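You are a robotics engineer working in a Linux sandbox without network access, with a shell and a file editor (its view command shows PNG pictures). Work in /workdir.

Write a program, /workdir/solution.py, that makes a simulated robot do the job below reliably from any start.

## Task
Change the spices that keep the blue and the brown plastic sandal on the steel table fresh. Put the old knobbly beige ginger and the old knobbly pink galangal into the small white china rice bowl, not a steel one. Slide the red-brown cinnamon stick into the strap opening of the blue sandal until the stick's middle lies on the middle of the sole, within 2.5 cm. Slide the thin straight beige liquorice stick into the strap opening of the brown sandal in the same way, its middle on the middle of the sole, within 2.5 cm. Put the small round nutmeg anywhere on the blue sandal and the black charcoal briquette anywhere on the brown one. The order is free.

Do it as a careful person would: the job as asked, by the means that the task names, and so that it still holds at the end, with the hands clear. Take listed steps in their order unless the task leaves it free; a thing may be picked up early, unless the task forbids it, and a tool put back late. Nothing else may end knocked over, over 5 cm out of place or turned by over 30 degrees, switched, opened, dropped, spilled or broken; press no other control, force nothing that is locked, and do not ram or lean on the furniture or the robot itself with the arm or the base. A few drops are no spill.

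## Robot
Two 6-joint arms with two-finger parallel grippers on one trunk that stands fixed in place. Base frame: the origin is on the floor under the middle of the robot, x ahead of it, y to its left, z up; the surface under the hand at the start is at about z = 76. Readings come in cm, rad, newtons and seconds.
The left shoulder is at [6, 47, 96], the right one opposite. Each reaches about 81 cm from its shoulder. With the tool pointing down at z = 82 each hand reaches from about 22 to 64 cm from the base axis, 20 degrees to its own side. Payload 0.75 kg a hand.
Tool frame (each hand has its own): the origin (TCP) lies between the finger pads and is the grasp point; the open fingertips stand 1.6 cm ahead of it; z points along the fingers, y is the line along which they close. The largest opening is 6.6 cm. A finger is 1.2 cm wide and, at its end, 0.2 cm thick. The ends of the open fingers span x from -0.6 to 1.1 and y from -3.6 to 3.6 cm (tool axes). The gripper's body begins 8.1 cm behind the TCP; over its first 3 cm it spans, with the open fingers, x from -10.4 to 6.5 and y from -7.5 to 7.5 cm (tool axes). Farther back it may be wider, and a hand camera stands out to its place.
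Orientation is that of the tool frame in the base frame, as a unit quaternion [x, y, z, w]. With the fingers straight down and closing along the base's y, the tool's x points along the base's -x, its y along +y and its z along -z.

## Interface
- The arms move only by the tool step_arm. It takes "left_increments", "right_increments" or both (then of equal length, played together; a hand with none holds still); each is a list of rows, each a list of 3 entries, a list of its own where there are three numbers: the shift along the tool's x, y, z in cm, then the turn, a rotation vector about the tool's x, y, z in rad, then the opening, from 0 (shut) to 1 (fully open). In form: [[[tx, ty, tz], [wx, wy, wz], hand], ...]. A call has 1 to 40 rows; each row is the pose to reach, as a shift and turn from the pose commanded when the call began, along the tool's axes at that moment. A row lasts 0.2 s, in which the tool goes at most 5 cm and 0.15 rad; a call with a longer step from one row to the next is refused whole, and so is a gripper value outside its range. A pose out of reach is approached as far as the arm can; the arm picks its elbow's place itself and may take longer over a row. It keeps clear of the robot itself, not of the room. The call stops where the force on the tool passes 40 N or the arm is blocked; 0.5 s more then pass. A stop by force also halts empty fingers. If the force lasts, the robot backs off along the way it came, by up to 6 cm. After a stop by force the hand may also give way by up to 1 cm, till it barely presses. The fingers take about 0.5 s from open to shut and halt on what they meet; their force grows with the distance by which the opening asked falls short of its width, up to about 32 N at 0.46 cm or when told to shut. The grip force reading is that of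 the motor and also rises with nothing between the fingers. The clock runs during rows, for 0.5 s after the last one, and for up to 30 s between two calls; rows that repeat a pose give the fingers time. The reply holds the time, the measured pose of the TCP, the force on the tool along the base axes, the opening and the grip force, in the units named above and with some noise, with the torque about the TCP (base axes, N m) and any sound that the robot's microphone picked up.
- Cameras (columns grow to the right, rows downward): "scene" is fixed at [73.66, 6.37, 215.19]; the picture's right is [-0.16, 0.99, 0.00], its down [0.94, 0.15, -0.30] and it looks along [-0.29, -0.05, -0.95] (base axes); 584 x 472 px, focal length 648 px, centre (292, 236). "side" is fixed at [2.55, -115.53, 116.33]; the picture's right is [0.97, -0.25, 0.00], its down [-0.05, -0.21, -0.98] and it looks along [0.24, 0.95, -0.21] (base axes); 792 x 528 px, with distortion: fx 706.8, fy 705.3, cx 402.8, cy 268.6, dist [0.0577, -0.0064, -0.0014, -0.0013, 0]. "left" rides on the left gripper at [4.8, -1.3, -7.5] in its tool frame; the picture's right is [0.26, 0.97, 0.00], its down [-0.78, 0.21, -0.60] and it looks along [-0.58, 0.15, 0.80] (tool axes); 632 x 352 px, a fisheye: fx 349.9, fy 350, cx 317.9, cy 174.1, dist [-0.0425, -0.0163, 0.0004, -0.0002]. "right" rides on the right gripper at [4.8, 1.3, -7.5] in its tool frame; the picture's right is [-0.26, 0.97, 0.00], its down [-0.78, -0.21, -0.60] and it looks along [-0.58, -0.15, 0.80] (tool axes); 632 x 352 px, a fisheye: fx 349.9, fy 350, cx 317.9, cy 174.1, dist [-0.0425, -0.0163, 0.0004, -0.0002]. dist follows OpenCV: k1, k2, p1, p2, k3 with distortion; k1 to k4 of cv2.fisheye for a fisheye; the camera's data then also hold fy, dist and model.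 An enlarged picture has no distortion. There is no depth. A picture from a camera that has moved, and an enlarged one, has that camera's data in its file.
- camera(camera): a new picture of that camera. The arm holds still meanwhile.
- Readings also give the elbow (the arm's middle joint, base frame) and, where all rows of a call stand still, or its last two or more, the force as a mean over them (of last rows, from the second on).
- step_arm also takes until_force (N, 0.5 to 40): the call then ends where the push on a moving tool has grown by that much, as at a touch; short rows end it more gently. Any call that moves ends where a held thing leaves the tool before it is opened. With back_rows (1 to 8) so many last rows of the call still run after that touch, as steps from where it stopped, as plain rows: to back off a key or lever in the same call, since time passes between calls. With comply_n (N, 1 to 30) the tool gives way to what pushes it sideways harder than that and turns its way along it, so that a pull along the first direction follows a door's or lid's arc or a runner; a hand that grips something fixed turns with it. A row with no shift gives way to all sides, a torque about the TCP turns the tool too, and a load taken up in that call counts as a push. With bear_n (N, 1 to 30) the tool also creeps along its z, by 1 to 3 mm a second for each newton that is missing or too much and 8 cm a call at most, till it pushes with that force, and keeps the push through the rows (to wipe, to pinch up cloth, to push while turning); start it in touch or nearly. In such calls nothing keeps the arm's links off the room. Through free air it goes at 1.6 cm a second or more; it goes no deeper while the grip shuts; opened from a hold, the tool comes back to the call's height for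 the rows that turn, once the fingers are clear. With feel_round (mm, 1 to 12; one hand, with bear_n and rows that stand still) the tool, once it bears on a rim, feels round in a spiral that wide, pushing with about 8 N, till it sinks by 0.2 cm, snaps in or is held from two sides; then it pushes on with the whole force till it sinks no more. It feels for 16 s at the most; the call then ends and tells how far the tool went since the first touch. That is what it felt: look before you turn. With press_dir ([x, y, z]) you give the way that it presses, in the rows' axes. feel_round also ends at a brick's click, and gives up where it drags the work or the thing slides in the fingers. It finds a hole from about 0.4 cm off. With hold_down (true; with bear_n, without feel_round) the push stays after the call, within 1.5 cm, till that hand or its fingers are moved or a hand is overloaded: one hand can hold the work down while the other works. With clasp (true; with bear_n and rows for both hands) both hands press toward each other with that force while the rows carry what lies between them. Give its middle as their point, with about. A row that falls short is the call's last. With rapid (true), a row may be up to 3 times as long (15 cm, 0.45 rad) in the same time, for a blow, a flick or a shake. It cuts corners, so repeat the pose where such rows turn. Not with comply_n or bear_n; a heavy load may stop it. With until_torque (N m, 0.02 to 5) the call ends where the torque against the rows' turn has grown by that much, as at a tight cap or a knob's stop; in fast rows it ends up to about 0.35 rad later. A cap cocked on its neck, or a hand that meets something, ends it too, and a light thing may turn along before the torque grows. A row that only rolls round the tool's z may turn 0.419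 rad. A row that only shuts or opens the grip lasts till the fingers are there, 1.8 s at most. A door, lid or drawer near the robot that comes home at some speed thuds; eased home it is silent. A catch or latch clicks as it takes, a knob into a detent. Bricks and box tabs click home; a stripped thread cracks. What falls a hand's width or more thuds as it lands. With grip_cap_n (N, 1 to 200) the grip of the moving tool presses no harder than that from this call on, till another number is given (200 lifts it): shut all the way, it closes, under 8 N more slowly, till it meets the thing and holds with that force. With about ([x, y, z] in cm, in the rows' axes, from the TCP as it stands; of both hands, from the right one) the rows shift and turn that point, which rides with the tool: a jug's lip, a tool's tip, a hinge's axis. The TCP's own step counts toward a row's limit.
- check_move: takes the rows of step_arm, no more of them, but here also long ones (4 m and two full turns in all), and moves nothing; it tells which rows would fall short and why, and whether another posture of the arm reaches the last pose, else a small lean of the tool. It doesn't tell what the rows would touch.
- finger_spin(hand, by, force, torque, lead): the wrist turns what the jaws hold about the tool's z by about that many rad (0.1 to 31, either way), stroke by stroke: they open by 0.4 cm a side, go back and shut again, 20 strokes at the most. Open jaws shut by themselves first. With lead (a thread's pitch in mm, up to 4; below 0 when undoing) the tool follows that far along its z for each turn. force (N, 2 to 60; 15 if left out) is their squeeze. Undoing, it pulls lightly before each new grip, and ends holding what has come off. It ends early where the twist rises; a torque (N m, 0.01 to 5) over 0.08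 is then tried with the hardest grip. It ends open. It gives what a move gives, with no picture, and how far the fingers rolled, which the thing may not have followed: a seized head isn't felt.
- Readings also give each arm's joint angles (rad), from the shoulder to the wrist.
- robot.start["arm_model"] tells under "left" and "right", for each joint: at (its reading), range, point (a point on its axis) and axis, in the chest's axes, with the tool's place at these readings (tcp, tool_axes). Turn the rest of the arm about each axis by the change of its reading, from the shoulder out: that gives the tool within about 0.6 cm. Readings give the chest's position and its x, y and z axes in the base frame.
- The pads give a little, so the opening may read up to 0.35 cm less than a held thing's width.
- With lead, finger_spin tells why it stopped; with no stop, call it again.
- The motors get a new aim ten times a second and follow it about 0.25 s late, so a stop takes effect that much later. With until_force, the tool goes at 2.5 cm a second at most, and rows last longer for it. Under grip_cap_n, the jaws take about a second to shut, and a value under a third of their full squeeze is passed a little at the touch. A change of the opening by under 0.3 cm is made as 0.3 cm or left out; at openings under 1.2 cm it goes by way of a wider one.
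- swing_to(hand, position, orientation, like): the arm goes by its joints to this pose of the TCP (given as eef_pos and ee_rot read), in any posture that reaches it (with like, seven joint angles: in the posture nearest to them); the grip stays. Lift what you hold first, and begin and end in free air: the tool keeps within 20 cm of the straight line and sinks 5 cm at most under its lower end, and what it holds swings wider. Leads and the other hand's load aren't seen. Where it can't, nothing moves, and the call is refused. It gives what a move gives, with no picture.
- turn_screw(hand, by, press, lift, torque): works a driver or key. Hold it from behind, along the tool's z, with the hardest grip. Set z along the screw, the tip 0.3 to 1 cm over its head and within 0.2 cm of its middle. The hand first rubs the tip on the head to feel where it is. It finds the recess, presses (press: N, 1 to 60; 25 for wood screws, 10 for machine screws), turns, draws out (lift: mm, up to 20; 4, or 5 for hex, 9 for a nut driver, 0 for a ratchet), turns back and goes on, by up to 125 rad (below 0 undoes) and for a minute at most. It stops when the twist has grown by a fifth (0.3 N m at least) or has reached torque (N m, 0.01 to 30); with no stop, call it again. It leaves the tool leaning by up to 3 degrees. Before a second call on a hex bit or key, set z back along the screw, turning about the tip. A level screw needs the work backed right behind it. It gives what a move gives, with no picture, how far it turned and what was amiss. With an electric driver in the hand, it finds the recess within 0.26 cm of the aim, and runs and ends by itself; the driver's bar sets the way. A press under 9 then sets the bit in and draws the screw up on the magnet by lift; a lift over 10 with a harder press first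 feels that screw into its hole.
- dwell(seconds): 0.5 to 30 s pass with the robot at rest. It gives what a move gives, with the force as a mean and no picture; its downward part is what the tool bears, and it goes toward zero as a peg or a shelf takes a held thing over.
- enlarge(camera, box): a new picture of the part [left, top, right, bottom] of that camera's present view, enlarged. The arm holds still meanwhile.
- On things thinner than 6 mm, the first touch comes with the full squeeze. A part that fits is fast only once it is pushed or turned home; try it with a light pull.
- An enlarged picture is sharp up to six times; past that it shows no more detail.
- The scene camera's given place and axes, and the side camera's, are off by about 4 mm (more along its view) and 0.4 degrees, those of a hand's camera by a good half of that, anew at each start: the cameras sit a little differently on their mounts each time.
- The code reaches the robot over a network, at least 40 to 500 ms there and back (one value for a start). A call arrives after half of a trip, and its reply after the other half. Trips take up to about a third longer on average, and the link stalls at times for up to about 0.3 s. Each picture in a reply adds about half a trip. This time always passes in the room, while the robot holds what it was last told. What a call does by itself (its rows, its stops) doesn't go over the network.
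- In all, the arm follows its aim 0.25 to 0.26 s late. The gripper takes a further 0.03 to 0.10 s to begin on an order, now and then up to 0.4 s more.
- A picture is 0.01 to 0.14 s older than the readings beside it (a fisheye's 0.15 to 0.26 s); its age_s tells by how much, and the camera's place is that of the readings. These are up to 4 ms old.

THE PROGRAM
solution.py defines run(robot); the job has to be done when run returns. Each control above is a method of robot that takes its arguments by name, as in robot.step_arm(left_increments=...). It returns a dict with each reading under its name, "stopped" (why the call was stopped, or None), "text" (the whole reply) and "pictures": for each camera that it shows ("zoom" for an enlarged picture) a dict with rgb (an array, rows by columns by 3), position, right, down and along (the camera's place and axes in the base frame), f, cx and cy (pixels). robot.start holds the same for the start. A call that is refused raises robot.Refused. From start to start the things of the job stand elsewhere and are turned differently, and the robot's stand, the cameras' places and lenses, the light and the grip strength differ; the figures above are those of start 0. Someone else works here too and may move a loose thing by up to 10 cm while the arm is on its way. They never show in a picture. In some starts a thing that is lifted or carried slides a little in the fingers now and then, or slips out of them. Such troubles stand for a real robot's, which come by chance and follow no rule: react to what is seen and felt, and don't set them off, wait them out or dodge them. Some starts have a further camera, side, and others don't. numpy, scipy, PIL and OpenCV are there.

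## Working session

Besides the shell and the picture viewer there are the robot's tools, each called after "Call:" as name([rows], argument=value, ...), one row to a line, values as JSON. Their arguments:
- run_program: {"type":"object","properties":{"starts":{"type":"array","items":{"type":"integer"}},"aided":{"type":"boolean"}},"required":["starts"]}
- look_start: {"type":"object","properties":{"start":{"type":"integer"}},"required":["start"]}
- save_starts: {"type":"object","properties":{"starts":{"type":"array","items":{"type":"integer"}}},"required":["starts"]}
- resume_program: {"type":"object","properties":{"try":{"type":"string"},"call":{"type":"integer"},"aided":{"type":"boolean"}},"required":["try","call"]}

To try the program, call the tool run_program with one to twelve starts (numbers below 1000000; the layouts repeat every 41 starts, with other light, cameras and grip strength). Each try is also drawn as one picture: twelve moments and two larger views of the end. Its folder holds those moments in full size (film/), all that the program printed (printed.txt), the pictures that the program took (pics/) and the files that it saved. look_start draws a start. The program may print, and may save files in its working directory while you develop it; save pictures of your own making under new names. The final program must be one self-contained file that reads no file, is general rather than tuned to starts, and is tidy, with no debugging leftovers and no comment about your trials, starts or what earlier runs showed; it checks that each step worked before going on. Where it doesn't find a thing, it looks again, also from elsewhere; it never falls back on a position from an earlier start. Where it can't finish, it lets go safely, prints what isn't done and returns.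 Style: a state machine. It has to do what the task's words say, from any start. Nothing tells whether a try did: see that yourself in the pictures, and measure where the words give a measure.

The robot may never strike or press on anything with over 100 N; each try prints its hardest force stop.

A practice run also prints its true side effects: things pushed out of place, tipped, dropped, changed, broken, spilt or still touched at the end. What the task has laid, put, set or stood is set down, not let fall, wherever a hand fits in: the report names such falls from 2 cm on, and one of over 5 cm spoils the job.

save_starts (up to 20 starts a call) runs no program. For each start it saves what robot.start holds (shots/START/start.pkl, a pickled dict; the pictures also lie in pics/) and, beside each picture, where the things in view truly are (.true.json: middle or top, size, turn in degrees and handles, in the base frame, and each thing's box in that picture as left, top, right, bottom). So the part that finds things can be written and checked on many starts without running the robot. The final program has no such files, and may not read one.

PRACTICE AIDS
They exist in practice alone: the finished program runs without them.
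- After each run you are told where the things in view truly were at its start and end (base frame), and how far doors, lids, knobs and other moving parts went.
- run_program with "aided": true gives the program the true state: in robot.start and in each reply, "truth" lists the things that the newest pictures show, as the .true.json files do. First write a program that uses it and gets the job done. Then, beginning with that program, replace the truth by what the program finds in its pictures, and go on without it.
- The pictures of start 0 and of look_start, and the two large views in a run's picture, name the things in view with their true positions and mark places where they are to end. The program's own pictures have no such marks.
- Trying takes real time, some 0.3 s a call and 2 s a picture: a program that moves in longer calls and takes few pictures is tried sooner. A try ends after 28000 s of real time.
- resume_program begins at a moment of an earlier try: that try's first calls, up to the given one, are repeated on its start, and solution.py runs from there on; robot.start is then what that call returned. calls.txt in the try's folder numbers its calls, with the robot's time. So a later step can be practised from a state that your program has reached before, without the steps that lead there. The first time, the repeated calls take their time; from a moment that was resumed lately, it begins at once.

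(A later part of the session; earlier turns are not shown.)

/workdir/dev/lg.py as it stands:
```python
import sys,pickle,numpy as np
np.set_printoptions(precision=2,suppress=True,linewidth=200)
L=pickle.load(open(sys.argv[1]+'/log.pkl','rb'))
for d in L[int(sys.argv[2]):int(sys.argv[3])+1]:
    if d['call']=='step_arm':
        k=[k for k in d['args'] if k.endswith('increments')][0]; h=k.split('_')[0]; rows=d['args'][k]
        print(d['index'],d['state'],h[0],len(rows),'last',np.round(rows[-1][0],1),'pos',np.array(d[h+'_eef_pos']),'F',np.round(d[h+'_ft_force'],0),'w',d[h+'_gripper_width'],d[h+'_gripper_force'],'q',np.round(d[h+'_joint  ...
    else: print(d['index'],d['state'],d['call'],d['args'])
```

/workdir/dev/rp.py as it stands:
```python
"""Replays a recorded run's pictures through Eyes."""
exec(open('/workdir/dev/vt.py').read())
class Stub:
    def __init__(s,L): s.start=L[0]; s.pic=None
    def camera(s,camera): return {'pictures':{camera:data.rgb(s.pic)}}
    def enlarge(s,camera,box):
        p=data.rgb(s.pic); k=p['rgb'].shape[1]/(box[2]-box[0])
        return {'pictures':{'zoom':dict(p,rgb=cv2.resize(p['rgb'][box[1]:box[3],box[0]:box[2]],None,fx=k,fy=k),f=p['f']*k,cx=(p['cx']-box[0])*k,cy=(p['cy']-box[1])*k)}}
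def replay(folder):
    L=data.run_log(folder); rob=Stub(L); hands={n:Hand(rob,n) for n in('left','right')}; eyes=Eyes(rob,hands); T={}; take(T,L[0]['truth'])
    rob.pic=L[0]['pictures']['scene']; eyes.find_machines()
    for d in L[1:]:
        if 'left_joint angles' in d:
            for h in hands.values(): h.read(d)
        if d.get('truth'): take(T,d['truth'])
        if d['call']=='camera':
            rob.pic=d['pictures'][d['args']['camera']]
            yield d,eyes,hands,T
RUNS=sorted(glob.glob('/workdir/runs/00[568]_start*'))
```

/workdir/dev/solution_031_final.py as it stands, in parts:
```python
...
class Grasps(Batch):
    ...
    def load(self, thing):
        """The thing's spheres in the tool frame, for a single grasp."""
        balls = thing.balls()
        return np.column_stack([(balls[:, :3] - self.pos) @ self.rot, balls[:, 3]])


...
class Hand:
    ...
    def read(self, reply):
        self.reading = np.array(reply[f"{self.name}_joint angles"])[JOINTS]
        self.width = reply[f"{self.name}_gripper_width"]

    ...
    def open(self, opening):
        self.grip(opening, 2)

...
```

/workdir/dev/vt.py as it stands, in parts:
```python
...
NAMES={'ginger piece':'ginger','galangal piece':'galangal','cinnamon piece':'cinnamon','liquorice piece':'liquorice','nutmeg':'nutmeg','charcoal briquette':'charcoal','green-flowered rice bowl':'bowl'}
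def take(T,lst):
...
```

```bash
cd /workdir; cat src/p6*.py
```

```text
# ------------------------------------------------------------------------------------------------
# Finding things
# ------------------------------------------------------------------------------------------------

def arm_hulls(arm, q, opening, load=None, whole=True):
    """The fingers and their load, or the whole arm, as convex sets of points."""
    pos, rot, elbow, wrist = arm.frames(q)
    parts = [np.column_stack([(arm.FINGER[:, :3] + (0, opening / 2, 0)) * (1, side, 1), arm.FINGER[:, 3]])
             for side in (-1, 1)]
    parts += [] if load is None else [load + (0, 0, 0, 0.5)]
    parts += [arm.body[:14], arm.body[13:15], arm.body[15:]] if whole else []
    hulls = [globes(pos + apply(rot, part[:, :3]), part[:, 3] + (1.2 if whole else 0.2)) for part in parts]
    return hulls + ([globes([wrist, elbow], 5.0), globes([elbow, arm.shoulder], 5.5)] if whole else [])


def border(low, high, inset, height):
    """Points along the edge of a level rectangle."""
    (x0, y0), (x1, y1) = np.add(low[:2], inset), np.subtract(high[:2], inset)
    corners = np.array([(x0, y0, height), (x1, y0, height), (x1, y1, height), (x0, y1, height), (x0, y0, height)])
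    return np.vstack([np.linspace(a, b, 12, endpoint=False) for a, b in zip(corners, corners[1:])]) + TABLE * UP


def find_wheel(view):
    """Where the press's wheel stands: its green rim and both machines' base plates must fit at once."""
    green, blue = np.float32(view.colour(*GREEN)), np.float32(view.colour(*BLUE))
    rim = np.roll(circle(48), 2, 1)
    probes = [(green, *[rim * (WHEEL_RADIUS + d) + WHEEL_HEIGHT * UP for d in (0, 2.2)])]
    for image, parts, at in ((green, PRESS, (0, 0)), (blue, SHAVER, SHAVER_FROM_WHEEL)):
        probes += [(image, *[border(*parts["boxes"][0], sign * d, 1.0) + (*at, 0) for sign in (1, -1)])
                   for d in (0.5, 1.2)]
    shifts = grid((40, -30), (90, 70), 0.6)
    for _ in range(2):
        score = np.mean([view.sample(image, inner, shifts).mean((1, 2)) - view.sample(image, outer, shifts).mean((1, 2))
                         for image, inner, outer in probes], 0)
        wheel = shifts[np.argmax(score)]
        shifts = grid(wheel - 0.8, wheel + 0.8, 0.1)
    return wheel, score.max()


def landmarks(thing):
    if thing.name in SANDALS:
        return np.array([(*thing.to_world(along), SOLE) for along in (-8, 8)])
    return np.array([(thing.x, thing.y, BOWL_RIM) if thing.name == "bowl" else thing.centre])


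def table_area(wheel):
    """Two corners of the part of the table on which the things may lie."""
    return wheel + (0.5 - TABLE_EDGE_FROM_WHEEL, -72), wheel + (26, 24)


def near(view, thing, others, reach=2.5, swing=0.4, pull=0.004):
    """The best match for a thing close to where it is thought to be; an empty one if the view is blind to it."""
    match, = fit(Evidence(view, thing, others), thing, thing.xy - reach, thing.xy + reach, swing, pull=pull)
    blind = thing.faint if view.is_fixed else thing.name in LIGHT and view.burnt_out(hull_of(thing)).mean() > 0.4
    return Match(thing, 0.0, 0.0) if blind and not match.found else match


def stands_still(views, thing, others):
    """Whether these views together show a thing where it was, and clearly better than a little way off."""
    shifts, total = grid((-10, -10), (10, 10), 0.4), 0.0
    side = round(len(shifts) ** 0.5)
    for view in views:
        scores, _ = Evidence(view, thing, others).scores(thing, shifts, 48, 0.4)
        total += ndimage.maximum_filter(scores.reshape(side, side), 5).ravel()
    return total[norm(shifts) < 0.1].max() > total[norm(shifts) > 4].max() + 0.03


def is_plausible(view, thing, others):
    """Whether a small thing in this pose has a sharp outline, as shading has not, and lies inside no other one.

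    From afar the bowl's wall and its shadow look like a light spice, so only a hand's camera may find one there."""
    def balls(t):
        return t.centre + t.balls()[:, :3] @ turn(2, t.yaw).T, t.balls()[:, 3]

    if thing.name not in GOAL:
        return True
    centres, radii = balls(thing)
    collides = any(np.any(norm(centres[:, None] - c) < radii[:, None] + r - 0.9)
                   for c, r in (balls(other) for other in others if other.name in GOAL and other.name != thing.name))
    bowl = next((other for other in others if other.name == "bowl"), None)
    if bowl and view.is_fixed and thing.name in LIGHT and 2.5 < norm(thing.xy - bowl.xy) < 6.0:
        return False
    return (in_bowl(thing, bowl) or not collides) and Evidence(view, thing, others).crispness(thing) > 0.2


def grounded(view, match, others):
    """A match, fitted anew if the thing rests on something else there than was assumed."""
    floor = floor_under(match.thing, others)
    if match.thing.name not in GOAL or match.score < 0.1 or abs(floor - match.thing.floor) < 1:
        return match
    return near(view, replace(match.thing, floor=floor), others, 2.0)


def carried_along(thing, before, after):
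    """A thing where it should lie now that the bowl or the sandal that bears it may have moved."""
    bearer = bearer_of(thing, before.values())
    if bearer is None or bearer.name not in after:
        return thing
    x, y = after[bearer.name].to_world(*bearer.to_local(thing.xy))
    return replace(thing, x=x, y=y, yaw=thing.yaw + after[bearer.name].yaw - bearer.yaw)


def anywhere(view, name, others, low, high):
    """The best match for a thing in a part of the table; a root is the likelier for lying on a sandal."""
    def merit(match):
        return match.score - 0.1 * match.thing.fallen + 0.15 * (name in ROOTS and match.thing.floor == SOLE)

    matches = []
    for fallen in (False, True)[:1 + (name == "charcoal")]:
        guess = Thing(name, *(low + high) / 2, fallen=fallen)
        matches += fit(Evidence(view, guess, others, nearby=False), guess, low, high, np.pi, 3)
    matches = sorted((grounded(view, match, others) for match in matches), key=merit, reverse=True)
    return next((m for m in matches if is_plausible(view, m.thing, others)), replace(matches[0], score=0.0))


class Eyes:
    """Takes the pictures, finds the things in them and ties each hand's camera to the scene camera."""

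    # Things are sought in this order, and among those of one group, which look alike, the plainest first.
    GROUPS = (SANDALS[:1], SANDALS[1:], ("bowl",), STICKS + ROOTS, ("charcoal",), ("nutmeg",))
    ORDER = sum(GROUPS, ())
    DOUBT = np.append(np.radians([0.5, 0.6, 0.6, 2.5, 2.5, 2.5]), [1.0, 1.0, 0.4])  # joint offsets, shift
    PLAIN = 0.7  # a score that no other thing reaches by chance

    def __init__(self, robot, hands):
        self.robot, self.hands = robot, hands
        self.wheel, self.machines, self.wheel_hulls = None, [], []
        self.scene_position = np.array(robot.start["pictures"]["scene"]["position"])
        self.sightings, self.guesses = {name: [] for name in hands}, {}
        self.fields = {name: self.field(hand) for name, hand in hands.items()}

    def picture(self, camera):
        return self.robot.camera(camera=camera)["pictures"][camera]

    def find_machines(self):
        """Tells whether one of the cameras shows where the machines stand."""
        for camera in ("scene", "scene", "left", "right"):
            wheel, score = find_wheel(View(self.picture(camera)))
            if score > 0.15:
                *press, disc = machine_hulls(PRESS, wheel)
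                rim = np.roll(circle(24), 2, 1) * WHEEL_RADIUS + (*wheel, WHEEL_HEIGHT)
                self.wheel, self.wheel_hulls = wheel, [disc]
                self.machines = press + machine_hulls(SHAVER, wheel + SHAVER_FROM_WHEEL)
                self.machines += [globes(ends, 1.1) for ends in zip(rim, np.roll(rim, 1, 0))]
                return True
        return False

    def blockers(self, looking=None):
        return self.machines + [hull for hand in self.hands.values() for hull in
                                arm_hulls(hand.arm, hand.q, hand.width, hand.load, hand is not looking)]

    def scene(self, box=None):
        """A view from the scene camera, or an enlarged part of it, without the floor before the table."""
        picture = self.robot.enlarge(camera="scene", box=box)["pictures"]["zoom"] if box else self.picture("scene")
        view = View(picture, self.blockers(), self.wheel_hulls)
        floor = combinations((-60, self.wheel[0] - TABLE_EDGE_FROM_WHEEL), (-150, 150), [TABLE]).T
        view.valid *= 1 - view.cover([floor])
        return view

    def zoom(self, view, thing):
        """An enlarged view round a thing in a view from the scene camera."""
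        size = np.array(view.valid.shape[::-1])
        corner = np.clip(view.pixels(view.local(landmarks(thing).mean(0))) - size / 6, 0, size - size // 3).astype(int)
        return self.scene([*map(int, corner), *map(int, corner + size // 3)])

    def mounted(self, hand, picture):
        """The view of a picture that a hand's camera has just taken."""
        view = View(picture, wheel=self.wheel_hulls)
        pos, rot = hand.nominal.pose(hand.reading)
        view.mount = (view.position - pos) @ rot, rot.T @ view.axes
        self.place_view(view, hand)
        return view

    def place_view(self, view, hand):
        """Puts a hand's view where that hand's corrected joint angles say it is."""
        pos, rot = hand.pose
        view.position, view.axes, view.blockers = pos + rot @ view.mount[0], rot @ view.mount[1], self.blockers(hand)

    def from_hand(self, hand):
        return self.mounted(hand, self.picture(hand.name))

    def field(self, hand):
        """A view of a hand's camera, and the part of it that is well clear of its edges and the open fingers."""
        view = self.mounted(hand, self.robot.start["pictures"][hand.name])
        free = view.valid * (1 - view.cover(arm_hulls(hand.arm, hand.q, FULL_OPENING, whole=False)))
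        return view, cv2.erode(free, np.ones((41, 41)), borderValue=0)

    def would_show(self, hand, q, points, space):
        """How well a hand's camera would show each point (columns) from each set of joint angles (rows)."""
        view, field = self.fields[hand.name]
        pos, rot = hand.arm.pose(q)
        eyes = pos + apply(rot, view.mount[0])
        local = (points - eyes[:, None]) @ rot @ view.mount[1]
        inside = ndimage.map_coordinates(field, np.moveaxis(view.pixels(local)[..., ::-1], -1, 0), order=0)
        return inside * ramp(norm(local), 60, 25) * space.sight_is_free(points, eyes[:, None])

    def would_hide(self, hand, q, points):
        """Whether an arm would hide each point (columns) from the scene camera at each set of joint angles (rows)."""
        centres, radii = hand.arm.balls(q, hand.width, hand.load)
        rays = points - self.scene_position
        offs = centres[:, radii > 1] - self.scene_position
        squares = (offs ** 2).sum(-1)[..., None] - (offs @ (rays.T / norm(rays))) ** 2
        return np.any(squares < (radii[radii > 1, None] + 2) ** 2, 1)

    def survey(self, known, held=None, lenient=False):
        """All things that the scene camera shows, and those known to lie where it cannot see them."""
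        view, found = self.scene(), {}
        known = {name: thing for name, thing in known.items() if name != held}
        for name in filter(known.__contains__, self.ORDER):
            match = near(view, known[name], {**known, **found}.values())
            if match.is_clear and norm(match.thing.xy - known[name].xy) < 1.0:
                found[name] = match.thing
        for group in self.GROUPS:
            sought = [name for name in group if name not in found and name != held]
            if len(sought) > 1:
                sought.sort(key=lambda name: -anywhere(view, name, found.values(), *table_area(self.wheel)).score)
            for name in sought:
                before = name in known and carried_along(known[name], known, found)
                thing = self.find(view, name, before, found, lenient)
                if thing:
                    found[name] = thing
        return found

    def find(self, view, name, before, others, lenient):
        """A thing in a view from the scene camera, be it near its last pose or elsewhere, or None.

        A thing that was seen before is taken to be still there as long as its place is hidden.  Elsewhere it has to
        show clearly, or else the match is only kept as a guess for the search, unless that has been given up."""
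        stored, others = before and before.sure and in_bowl(before, others.get("bowl")), others.values()
        close = before and near(view, before, others, swing=np.pi / 2 if name in ROOTS else 0.4)
        if stored and not close.refutes:
            return before
        hidden = stored or (before and before.sure and not close.refutes)
        close = close and self.sharpened(view, grounded(view, close, others), others)
        match = anywhere(view, name, others, *table_area(self.wheel))
        if close and close.score + 0.15 > match.score:
            match, lenient = close, True
        elif hidden and match.score < self.PLAIN:
            return before
        else:
            match = self.sharpened(view, match, others)
        self.guesses[name] = match.thing
        return match.thing if match.is_clear or (lenient and match.found) else before if hidden else None

    def sharpened(self, view, match, others):
        """A match from the scene camera, fitted anew to an enlarged picture if it is in doubt."""
        if match.score < 0.1 or match.is_clear:
            return match
        return near(self.zoom(view, match.thing), match.thing, others, 1.8)

    def seek(self, view, names, things, spots):
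        """Those of the named things that a hand's view plainly shows among some spots on the table."""
        low, high = table_area(self.wheel)
        low, high, found = np.maximum(low, spots.min(0) - 3), np.minimum(high, spots.max(0) + 3), {}
        for name in filter(names.__contains__, self.ORDER):
            others = [*things.values(), *found.values()]
            match = near(view, anywhere(view, name, others, low, high).thing, others)
            if match.is_clear and is_plausible(view, match.thing, others):
                found[name] = replace(match.thing, faint=True)
        return found

    def observe(self, hand, things, reaches=(2.0,)):
        """Looks for the things with a hand's camera and corrects the hand by where they show.

        Gives the view and the matches."""
        view, earlier = self.from_hand(hand), self.sightings[hand.name]
        for reach in reaches:
            matches, sightings = {}, []
            for name in filter(things.__contains__, self.ORDER):
                thing = things[name]
                if not view.shows(hull_of(thing)) or in_bowl(thing, things.get("bowl")):
                    continue
                seen = {n: m.thing for n, m in matches.items() if m.found}
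                others = ({**things, **seen} if reach < 3 else seen).values()
                matches[name] = match = near(view, thing, others, reach, 0.2, 0.04 / reach ** 2)
                if match.is_clear and match.seen > 0.65:
                    rays = view.local(landmarks(match.thing)) @ view.mount[1].T
                    sightings += [(hand.reading, view.mount[0], ray / norm(ray), mark)
                                  for ray, mark in zip(rays, landmarks(thing))]
            self.sightings[hand.name] = earlier + sightings
            self.adjust(hand)
            self.place_view(view, hand)
        return view, matches

    @staticmethod
    def changes(view, things, matches):
        """The things that a view or a hand's matches show to have left their places."""
        gone = []
        for name, thing in things.items():
            if not in_bowl(thing, things.get("bowl")):
                tests = [near(view, thing, things.values(), 1.5, 0.2)] + ([matches[name]] if name in matches else [])
                if any(test.refutes for test in tests) and not any(test.is_clear for test in tests):
                    gone.append(name)
        return gone

    def adjust(self, hand):
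        """The small joint offsets and the shift of an arm that best explain its sightings, the nearest first."""
        if not self.sightings[hand.name]:
            return
        readings, eyes, rays, marks = map(np.array, zip(*self.sightings[hand.name]))
        weights = (1 + (norm((readings - hand.reading) * JOINT_SWEEP) / 30) ** 2) ** -0.5

        def errors(values):
            pos, rot = hand.corrected_arm(values[:6], values[6:]).pose(readings + values[:6])
            offs = marks - pos - apply(rot, eyes)
            misses = np.cross(offs, apply(rot, rays)) * (weights / (0.2 + 0.004 * norm(offs)))[:, None]
            return np.append(misses / (1 + norm(misses)[:, None] ** 2 / 4) ** 0.25, values / self.DOUBT)

        values = least_squares(errors, np.zeros(9), x_scale=self.DOUBT).x
        hand.correct(values[:6], values[6:])
```

```bash
cd /workdir; cp dev/solution_031_final.py solution.py; python3 dev/sm.py runs/032_start1235 runs/032_start1256; sed -n 5,22p runs/032_start1235/states.txt; python3 dev/lg.py runs/032_start1235 21 62 | cut -c1-170
```

```text
032_start1235 scals | 20 gal:l13.9 aigc!LETGOs | 41 gal:l4.9 aigs | 55 gal:l5.2 a!LETGOs | 66 gal:l6.0 ais | 76 gal:l7.0 ais | 83 gal:l7.1 ais | 90 gal:l7.1 ais | 97 gal:l7.1 aigs | 109 gal:l7.3 a!LETGOs | 122 gal:l8.3 ais | 131 gal:l8.6 ais | 138 gal:l8.5 ais | 146 gal:l7.9 ais | 153 gal:l8.5 aigs | 168 gal:l9.4 ais | 177 gal:l9.4 aigs | 191 gal:l9.4 ais | 198 gal:l9.5 ais | 205 gal:l10.1 ais | 212 gal:l10.9 aigs | 225 gin:l2.7 aigckps | 252 liq:l9.3 aigckps | 281 cin:r0.4 aigckps | 310 nut:r0.2 aigckps | 334 cha:l5.1 ais | 341 cha:l5.1 aigckRELOCckps | 375 nut:l0.3 aigs | 394 nut:l0.9 aigs | 413 nut:l1.0 aigckps | 440 nut:FINISHED 
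    moved:  [47 GRASP gal bow 0.5] [268 PLACE liq bro 0.5] [380 GRASP nut gal 0.5] [387 GRASP nut gal 1.2] [389 GRASP nut gal 0.9] [399 GRASP nut gal 0.7] [406 GRASP nut gal 0.6] [407 GRASP nut gal 1.1] [422 GRASP nut gal 0.9] [423 GRASP nut gal 1.8] [424 CARRY nut gal 12.1] [425 CARRY nut gal 12.9] [428 PLACE nut gal 1.8] [434 PLACE nut gal 0.5]
    sticks [[0.6, -0.3], [0.0, 0.2]] belief [[0.5, -0.2], [0.0, 0.1]] on sole [-2.5, -2.5] bowl [41.9, 0.2]
032_start1256 scals | 18 gal:r6.9* aigckps | 45 gal:l2.7 aigckps | 66 gin:r4.7 aigckps | 92 liq:r1.3 aigckps | 120 cin:r3.6 aigckps | 150 nut:r1.2 aigckps | 177 cha:r0.9 aigckps | 203 cha:FINISHED 
    moved: 
    sticks [[-0.8, -0.1], [-0.1, 0.3]] belief [[-0.6, -0.2], [0.1, 0.2]] on sole [-3.8, -3.7] bowl [0.3, 0.3]
20 t56 cpu2.1 CHOOSE->APPROACH galangal l [ 24.  43. 103.] w6.61 cost 13.9 stop False
22 t70 cpu0.1 APPROACH->AIM galangal l [58.2 21.2 85.1] w6.61
24 t70 cpu0.9 AIM->GRASP galangal l [58.2 20.6 84.9] w6.61
33 t91 cpu0.0 GRASP->CARRY galangal l [58.2 21.3 85.2] w1.82
35 t101 cpu0.2 CARRY->None galangal l [39.1 30.2 86.4] w0.00
36 t102 cpu0.0 LET_GO->WITHDRAW galangal l [39.1 30.2 86.4] w3.00
39 t112 cpu0.1 WITHDRAW->SURVEY galangal l [ 24.   43.  103.2] w3.00
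41 t112 cpu1.4 SURVEY->CHOOSE galangal l [ 24.   43.  103.2] w3.00
41 t112 cpu0.7 CHOOSE->APPROACH galangal l [ 24.   43.  103.2] w3.00 cost 4.9 stop False
42 t119 cpu0.1 APPROACH->AIM galangal l [27.2 50.4 79.6] w6.10
44 t119 cpu0.8 AIM->GRASP galangal l [27.6 51.2 79.6] w6.10
51 t137 cpu0.0 GRASP->WITHDRAW galangal l [28.6 49.  79.6] w6.16
53 t145 cpu0.1 WITHDRAW->SURVEY galangal l [ 23.8  42.9 103.1] w6.16
55 t145 cpu0.8 SURVEY->CHOOSE galangal l [ 23.8  42.9 103.1] w6.16
55 t145 cpu2.2 CHOOSE->APPROACH galangal l [ 23.8  42.9 103.1] w6.16 cost 5.2 stop False
60 t181 cpu0.1 APPROACH->None galangal l [19.2 46.4 92.5] w5.40
61 t182 cpu0.0 LET_GO->WITHDRAW galangal l [19.2 46.4 92.5] w5.40
63 t190 cpu0.1 WITHDRAW->SURVEY galangal l [ 16.5  43.1 111.3] w5.40
21 APPROACH l 23 last [  7.4 -21.5 -13.3] pos [ 37.89  25.39 116.32] F [-11.   8. -12.] w 6.61 0.1 q [ 0.58 -0.09  1.36  0.02  1.54 -0.74] 
22 APPROACH l 22 last [ 0.5 10.9 36.1] pos [57.74 21.13 84.35] F [-12.   9.   2.] w 6.61 0.0 q [ 0.62  1.    0.74 -0.48  1.47 -1.33] 
23 AIM camera {'camera': 'left'}
24 AIM camera {'camera': 'scene'}
25 GRASP l 11 last [ 0.4 -0.8  6.2] pos [58.93 24.17 79.44] F [ 8. -5.  5.] w 6.61 0.0 q [ 0.57  1.08  0.76 -0.49  1.4  -1.28] 
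26 GRASP l 6 last [ 1.3  0.6 -2.6] pos [58.81 24.37 79.8 ] F [ 26. -16.  -7.] w 6.61 0.0 q [ 0.57  1.06  0.77 -0.49  1.4  -1.26] 
27 GRASP l 5 last [-1.6 -0.5  2. ] pos [58.82 23.9  79.43] F [-15.  11.   3.] w 6.61 0.2 q [ 0.57  1.07  0.77 -0.49  1.39 -1.26] 
28 GRASP l 3 last [ 1.   0.3 -0.7] pos [58.8  24.22 79.6 ] F [ 9. -7. -1.] w 6.61 0.1 q [ 0.57  1.07  0.77 -0.49  1.4  -1.27] 
29 GRASP l 4 last [-0.7 -0.   0.9] pos [58.99 23.99 79.49] F [-18.  11.   4.] w 6.61 0.0 q [ 0.57  1.07  0.77 -0.49  1.39 -1.27] 
30 GRASP l 3 last [ 0.1 -0.2  0.2] pos [59.01 24.1  79.41] F [-18.  11.   2.] w 6.61 0.0 q [ 0.57  1.07  0.77 -0.49  1.39 -1.26] 
31 GRASP l 3 last [ 0.5  0.4 -1.1] pos [59.03 24.14 79.54] F [-5.  3. -1.] w 6.61 0.1 q [ 0.57  1.08  0.76 -0.49  1.4  -1.27] 
32 GRASP l 4 last [0. 0. 0.] pos [59.21 24.13 79.72] F [ 0.  0. -1.] w 1.79 12.8 q [ 0.57  1.08  0.76 -0.5   1.4  -1.27] 
33 GRASP l 16 last [ 0.4  0.2 -7.1] pos [57.82 21.81 84.63] F [-7.  5. -8.] w 1.82 14.1 q [ 0.61  1.02  0.68 -0.48  1.53 -1.3 ] 
34 CARRY l 33 last [ -1.9 -16.6  -1.7] pos [41.84 25.64 85.54] F [ 13. -11.  -5.] w 1.76 12.2 q [ 0.77  0.48  1.7  -0.53  1.19 -0.99] 
35 CARRY l 32 last [  5.5 -12.3   0.9] pos [38.38 31.11 85.87] F [-7.  8. -1.] w 0.0 22.3 q [ 0.79  0.36  1.95 -0.69  1.18 -1.05] stopped in row 5 (left hand): the held t
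36 LET_GO l 2 last [0. 0. 0.] pos [38.39 31.09 85.89] F [-4.  6.  1.] w 3.0 0.1 q [ 0.79  0.36  1.95 -0.69  1.18 -1.05] 
37 WITHDRAW l 21 last [ 12.  -16.8 -13.5] pos [ 27.24  40.15 105.26] F [-0. -0. -9.] w 3.0 0.1 q [ 0.65 -0.35  2.02 -0.38  1.68 -0.16] 
38 WITHDRAW l 20 last [ 3.4 -1.9  3.5] pos [ 23.87  42.75 103.17] F [ 0. -2.  8.] w 3.0 0.1 q [ 0.16 -0.61  2.21  0.07  1.51  1.15] 
39 WITHDRAW swing_to {'hand': 'left', 'position': [23.955708374991726, 42.8432941698501, 103.2688991194675], 'like': [0.16159643704276344, -0.604037623594596, 0.0, 2.2036
40 SURVEY camera {'camera': 'scene'}
41 SURVEY enlarge {'camera': 'scene', 'box': [65, 164, 259, 321]}
42 APPROACH l 15 last [-9.7  2.1 23.1] pos [28.01 50.79 79.83] F [1. 1. 4.] w 6.1 0.0 q [-0.51  0.29  2.36  0.47  0.97  0.31] 
43 AIM camera {'camera': 'left'}
44 AIM camera {'camera': 'scene'}
45 GRASP l 21 last [ 4.2 -0.4  3.6] pos [26.12 45.43 78.31] F [11.  5. -7.] w 6.1 0.0 q [-0.25  0.32  2.4   0.42  0.93  0.24] 
46 GRASP l 2 last [ 0.1 -0.3 -0.1] pos [26.22 45.2  78.49] F [  7.   2. -11.] w 6.08 0.0 q [-0.24  0.31  2.4   0.42  0.93  0.25] 
47 GRASP l 4 last [-0.2  0.4  0.9] pos [26.21 45.13 78.07] F [4. 0. 6.] w 6.1 0.1 q [-0.24  0.33  2.4   0.44  0.92  0.23] 
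48 GRASP l 2 last [-0.3  0.1  0.1] pos [26.06 45.24 77.9 ] F [1. 0. 8.] w 6.1 0.1 q [-0.24  0.34  2.4   0.43  0.91  0.23] 
49 GRASP l 4 last [0. 0. 0.] pos [26.06 45.29 77.73] F [-1. -1.  3.] w 0.0 15.2 q [-0.24  0.34  2.4   0.42  0.91  0.24] 
50 GRASP l 2 last [0. 0. 0.] pos [25.22 45.86 77.77] F [-4. 15. 13.] w 5.85 0.0 q [-0.25  0.34  2.4   0.38  0.92  0.23] 
51 GRASP l 12 last [-2.8 -0.2 -4.1] pos [28.87 48.44 79.85] F [-12.  -4.   2.] w 6.16 0.0 q [-0.32  0.33  2.26  0.34  1.05  0.26] 
52 WITHDRAW l 32 last [ 19.2  -1.1 -15. ] pos [ 23.47  42.41 103.06] F [0. 2. 8.] w 6.16 0.1 q [ 0.2  -0.59  2.2   0.05  1.54  1.21] 
53 WITHDRAW swing_to {'hand': 'left', 'position': [23.49958477876068, 42.351825677028025, 103.2649195190679], 'like': [0.2021189040226468, -0.5917225384106666, 0.0, 2.195
54 SURVEY camera {'camera': 'scene'}
55 SURVEY enlarge {'camera': 'scene', 'box': [67, 163, 261, 320]}
56 APPROACH l 31 last [-5.3 -0.5 18.9] pos [17.88 45.73 92.49] F [-2.  2.  9.] w 5.4 0.0 q [-0.07 -0.69  2.62  0.11  1.3  -1.46] 
57 APPROACH l 21 last [ 0.8 -7.3 -8. ] pos [ 10.91  45.81 100.64] F [-8.  1. -6.] w 5.4 0.0 q [-0.22 -1.07  2.48  0.12  1.81 -1.55] 
58 APPROACH l 20 last [-0.9  8.1  8. ] pos [18.92 45.81 92.64] F [-1.  2.  9.] w 5.4 0.0 q [-0.08 -0.67  2.61  0.12  1.27 -1.48] 
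59 APPROACH l 40 last [0. 0. 0.] pos [18.96 45.77 92.62] F [-0.  2.  8.] w 5.4 0.2 q [-0.08 -0.67  2.61  0.12  1.26 -1.48] 
60 APPROACH l 40 last [0. 0. 0.] pos [19.   45.75 92.55] F [-0.  1.  8.] w 5.4 0.1 q [-0.07 -0.67  2.61  0.12  1.26 -1.47] 
61 LET_GO l 2 last [0. 0. 0.] pos [18.98 45.75 92.53] F [0. 0. 7.] w 5.4 0.1 q [-0.07 -0.67  2.61  0.12  1.26 -1.47] 
62 WITHDRAW l 29 last [ -4.4  -5.  -18.6] pos [ 15.8   42.59 111.37] F [ -5.   2. -12.] w 5.4 0.0 q [ 0.32 -0.82  2.03  0.06  1.91  1.35] 
```

View /workdir/runs/032_start1235/film.png

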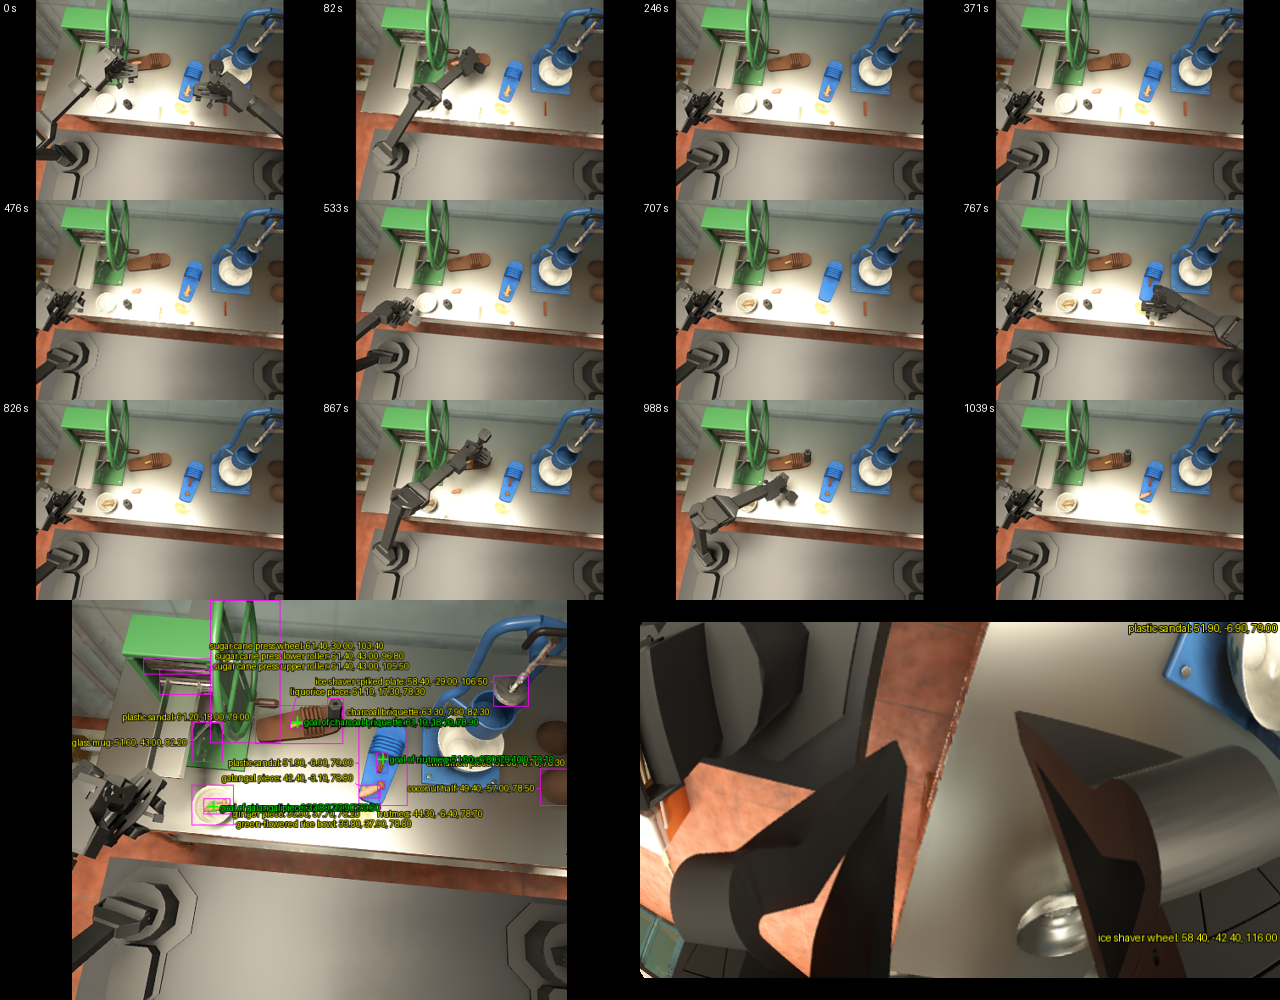

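```bash
cd /workdir; cat > dev/tt.py <<'E'
"""True and believed place of a thing over a logged run: tt.py folder name [from to]"""
exec(open('/workdir/dev/vt.py').read())
L=pickle.load(open(sys.argv[1]+'/log.pkl','rb')); names=sys.argv[2].split(','); a,b=(map(int,sys.argv[3:5]) if len(sys.argv)>3 else (0,9999))
T={}; last=None
for d in L:
    if d.get('truth'): take(T,d['truth'])
    o=[]
    for n in names:
        t=T.get(n); k=d.get('things',{}).get(n); seen=any(NAMES.get(x['name'])==n for x in d.get('truth') or [])
        o.append('%s T %s K %s'%(n[:3],t and '(%.0f %.0f %.0f y%.0f)'%(t.x,t.y,t.floor,round(np.degrees(t.yaw),-1)),k and '(%.0f %.0f %.0f y%.0f%s%s)'%(k['x'],k['y'],k['floor'],round(np.degrees(k['yaw']),-1),'' if k['sure'] else ' ?',' faint'*k['faint'])))
    if o!=last and a<=d['index']<=b: print(d['index'],d['state'],(d.get('name') or '')[:3],' | '.join(o))
    last=o
E
python3 dev/tt.py runs/032_start1235 galangal,nutmeg 20 440 | head -70; cat dev/rv.py; python3 - <<'E'
import pickle
L=pickle.load(open('/workdir/runs/032_start1235/log.pkl','rb'))
for i in (0,33,34,35,36,40,341,375):
    print(i,[(t['name'],t['centre'],t.get('size'),t.get('tilt')) for t in L[i].get('truth') or [] if 'galangal' in t['name']])
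print(L[35]['stopped'],{k:v for k,v in L[35].items() if 'sound' in k})
E
```

```text
32 GRASP gal gal T (60 26 78 y70) K (59 25 78 y110) | nut T (28 -8 76 y80) K (28 -8 76 y0)
33 GRASP gal gal T (59 24 83 y70) K (59 25 78 y110) | nut T (28 -8 76 y80) K (28 -8 76 y0)
34 CARRY gal gal T (44 28 83 y60) K (59 25 78 y110) | nut T (28 -8 76 y80) K (28 -8 76 y0)
35 CARRY gal gal T (43 23 75 y-70) K (59 25 78 y110) | nut T (28 -8 76 y80) K (28 -8 76 y0)
36 LET_GO gal gal T (43 23 75 y-70) K (39 30 78 y110 ?) | nut T (28 -8 76 y80) K (28 -8 76 y0)
42 APPROACH gal gal T (43 23 75 y-70) K (26 46 76 y-90) | nut T (28 -8 76 y80) K (28 -8 76 y0)
45 GRASP gal gal T (43 23 75 y-70) K (26 45 76 y-110) | nut T (28 -8 76 y80) K (28 -8 76 y0)
52 WITHDRAW gal gal T (43 23 75 y-70) K (26 45 76 y-110 ?) | nut T (28 -8 76 y80) K (28 -8 76 y0)
56 APPROACH gal gal T (43 23 75 y-70) K (26 46 76 y-90) | nut T (28 -8 76 y80) K (28 -8 76 y0)
67 APPROACH gal gal T (43 23 75 y-70) K (26 45 76 y-90) | nut T (28 -8 76 y80) K (28 -8 76 y0)
77 APPROACH gal gal T (43 23 75 y-70) K (26 46 76 y-90) | nut T (28 -8 76 y80) K (28 -8 76 y0)
106 WITHDRAW gal gal T (43 23 75 y-70) K (26 46 76 y-90 ?) | nut T (28 -8 76 y80) K (28 -8 76 y0)
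110 APPROACH gal gal T (43 23 75 y-70) K (26 46 76 y-90) | nut T (28 -8 76 y80) K (28 -8 76 y0)
164 WITHDRAW gal gal T (43 23 75 y-70) K (26 46 76 y-90 ?) | nut T (28 -8 76 y80) K (28 -8 76 y0)
169 APPROACH gal gal T (43 23 75 y-70) K (26 46 76 y-90) | nut T (28 -8 76 y80) K (28 -8 76 y0)
182 GRASP gal gal T (43 23 75 y-70) K (26 46 76 y-80) | nut T (28 -8 76 y80) K (28 -8 76 y0)
188 WITHDRAW gal gal T (43 23 75 y-70) K (26 46 76 y-80 ?) | nut T (28 -8 76 y80) K (28 -8 76 y0)
192 APPROACH gal gal T (43 23 75 y-70) K (26 46 76 y-90) | nut T (28 -8 76 y80) K (28 -8 76 y0)
216 GRASP gal gal T (43 23 75 y-70) K (26 46 76 y-70) | nut T (28 -8 76 y80) K (28 -8 76 y0)
222 WITHDRAW gal gal T (43 23 75 y-70) K (26 46 76 y-70 ?) | nut T (28 -8 76 y80) K (28 -8 76 y0)
226 APPROACH gin gal T (43 23 75 y-70) K (26 46 76 y-90) | nut T (28 -8 76 y80) K (28 -8 76 y0)
318 GRASP nut gal T (43 23 75 y-70) K (26 46 76 y-90) | nut T (29 -8 82 y80) K (28 -8 76 y0)
319 CARRY nut gal T (43 23 75 y-70) K (26 46 76 y-90) | nut T (37 -5 84 y150) K (28 -8 76 y0)
320 CARRY nut gal T (43 23 75 y-70) K (26 46 76 y-90) | nut T (42 -4 83 y-130) K (28 -8 76 y0)
323 PLACE nut gal T (43 23 75 y-70) K (26 46 76 y-90) | nut T (44 -5 78 y-130) K (28 -8 76 y0)
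329 PLACE nut gal T (43 23 75 y-70) K (26 46 76 y-90) | nut T (44 -5 78 y-130) K (44 -5 78 y150 ?)
331 WITHDRAW nut gal T (43 23 75 y-70) K (26 46 76 y-90) | nut T (44 -5 78 y-130) K (43 -5 78 y150)
358 CARRY cha gal T (43 23 75 y-70) K (26 52 76 y-90) | nut T (44 -5 78 y-130) K (42 25 76 y0)
376 APPROACH nut gal T (43 23 75 y-70) K (26 47 76 y-80) | nut T (44 -5 78 y-130) K (42 25 76 y0)
381 GRASP nut gal T (43 23 75 y-60) K (26 47 76 y-80) | nut T (44 -5 78 y-130) K (42 25 76 y0)
383 GRASP nut gal T (43 23 75 y-70) K (26 47 76 y-80) | nut T (44 -5 78 y-130) K (42 25 76 y0)
384 GRASP nut gal T (43 23 75 y-60) K (26 47 76 y-80) | nut T (44 -5 78 y-130) K (42 25 76 y0)
385 GRASP nut gal T (43 23 75 y-70) K (26 47 76 y-80) | nut T (44 -5 78 y-130) K (42 25 76 y0)
387 GRASP nut gal T (43 24 75 y-70) K (26 47 76 y-80) | nut T (44 -5 78 y-130) K (42 25 76 y0)
389 GRASP nut gal T (42 25 75 y-70) K (26 47 76 y-80) | nut T (44 -5 78 y-130) K (42 25 76 y0)
390 WITHDRAW nut gal T (42 25 75 y-70) K (26 47 76 y-80) | nut T (44 -5 78 y-130) K (42 25 76 y0 ?)
395 APPROACH nut gal T (42 25 75 y-70) K (26 46 76 y-90) | nut T (44 -5 78 y-130) K (42 27 76 y0)
399 GRASP nut gal T (43 25 75 y-80) K (26 46 76 y-90) | nut T (44 -5 78 y-130) K (42 27 76 y0)
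406 GRASP nut gal T (42 25 75 y-80) K (26 46 76 y-90) | nut T (44 -5 78 y-130) K (42 27 76 y0)
407 GRASP nut gal T (43 25 75 y-80) K (26 46 76 y-90) | nut T (44 -5 78 y-130) K (42 27 76 y0)
408 GRASP nut gal T (44 25 75 y-80) K (26 46 76 y-90) | nut T (44 -5 78 y-130) K (42 27 76 y0)
409 WITHDRAW nut gal T (44 25 75 y-80) K (26 46 76 y-90) | nut T (44 -5 78 y-130) K (42 27 76 y0 ?)
414 APPROACH nut gal T (44 25 75 y-80) K (26 45 76 y-90) | nut T (44 -5 78 y-130) K (43 26 76 y0)
422 GRASP nut gal T (42 24 75 y-110) K (26 45 76 y-90) | nut T (44 -5 78 y-130) K (43 26 76 y0)
423 GRASP nut gal T (42 23 81 y-110) K (26 45 76 y-90) | nut T (44 -5 78 y-130) K (43 26 76 y0)
424 CARRY nut gal T (44 11 83 y0) K (26 45 76 y-90) | nut T (44 -5 78 y-130) K (43 26 76 y0)
425 CARRY nut gal T (42 -2 82 y120) K (26 45 76 y-90) | nut T (44 -5 78 y-130) K (43 26 76 y0)
428 PLACE nut gal T (43 -3 78 y120) K (26 45 76 y-90) | nut T (44 -5 77 y-130) K (43 26 76 y0)
430 PLACE nut gal T (43 -3 77 y120) K (26 45 76 y-90) | nut T (44 -6 77 y-130) K (43 26 76 y0)
431 PLACE nut gal T (43 -3 77 y110) K (26 45 76 y-90) | nut T (44 -6 77 y-130) K (43 26 76 y0)
434 PLACE nut gal T (42 -3 77 y110) K (26 45 76 y-90) | nut T (44 -6 78 y-150) K (43 26 76 y0)
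435 PLACE nut gal T (42 -3 77 y120) K (26 45 76 y-90) | nut T (44 -6 78 y-150) K (44 -5 78 y110 ?)
437 WITHDRAW nut gal T (42 -3 77 y120) K (26 45 76 y-90) | nut T (44 -6 78 y-150) K (45 -7 78 y110)
"""Re-views a logged picture with the logged belief: rv.py folder:index[:name] ..."""
exec(open('/workdir/dev/rp.py').read())
def state_at(f,idx):
    L=data.run_log(f); rob=Stub(L); hands={n:Hand(rob,n) for n in('left','right')}; eyes=Eyes.__new__(Eyes)
    rob.start=dict(L[0],pictures={c:data.rgb(p) for c,p in L[0]['pictures'].items()}); eyes.__init__(rob,hands)
    rob.pic=[d for d in L if d['call']=='camera'][1]['pictures']['scene']; eyes.find_machines(); T={}
    for d in L[:idx+1]:
        if 'left_joint angles' in d:
            for h in hands.values(): h.read(d)
        if d.get('truth'): take(T,d['truth'])
    nx=L[min(idx+1,len(L)-1)]
    for n,h in hands.items(): h.correct(nx['offsets'][n][:6],nx['offsets'][n][6:]); h.load=d.get('loads',{}).get(n)
    K={n:Thing(**t) for n,t in d['things'].items()}; c=d['args']['camera']; rob.pic=d['pictures'][c]
    return d,eyes,hands,K,T,(eyes.scene() if c=='scene' else eyes.from_hand(hands[c]))
if __name__=='__main__':
  ims=[]
  for a in sys.argv[1:]:
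    f,idx,*n=a.split(':'); d,eyes,hands,K,T,v=state_at('/workdir/runs/'+f,int(idx)); n=n[0] if n else d['name']
    n=[m for m in Eyes.ORDER if m.startswith(n)][0]
    if d['state'] in('CHECK_GOAL','RELOCATE'): K.pop(d['name'])
    m=near(v,K[n],K.values(),2.0); e=Evidence(v,K[n],K.values())
    img=draw(v,[m.thing],draw(v,K.values(),col=(0,0,255))); cv2.putText(img,a+' q%.2f s%.2f'%(m.quality,m.seen),(5,20),0,.7,(0,0,255),2)
    E=e.image; ch=np.hypot(E[...,1],E[...,2]) if n=='bowl' else E[...,1]
    ims+=[img,np.uint8(np.clip(np.dstack([E[...,0]*100,ch*255,ch*255*(1-(E[...,3] if n=='bowl' else 0))]),0,255))]
    print(a,d['state'],{k[:3]:'%.1f/%.1f'%(x.quality,x.seen) for k in K for x in [near(v,K[k],K.values(),1.5,.2)] if x.seen>.2})
  tile(ims,4,'/workdir/view/a.png',.45)
0 [('galangal piece', [58.8, 25.4, 78.9], [6.1, 3.0, 2.3], 0)]
33 [('galangal piece', [58.9, 23.8, 84.0], [6.1, 3.0, 2.3], 1)]
34 [('galangal piece', [43.5, 27.5, 84.7], [6.1, 3.0, 2.3], 4)]
35 [('galangal piece', [42.6, 23.4, 77.0], [6.1, 3.0, 2.3], 144)]
36 [('galangal piece', [42.6, 23.4, 77.0], [6.1, 3.0, 2.3], 144)]
40 [('galangal piece', [42.6, 23.4, 77.0], [6.1, 3.0, 2.3], 144)]
341 [('galangal piece', [42.6, 23.4, 77.0], [6.1, 3.0, 2.3], 144)]
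375 [('galangal piece', [42.6, 23.4, 77.0], [6.1, 3.0, 2.3], 144)]
stopped in row 5 (left hand): the held thing left the tool; the commanded pose is now the measured one {}
```

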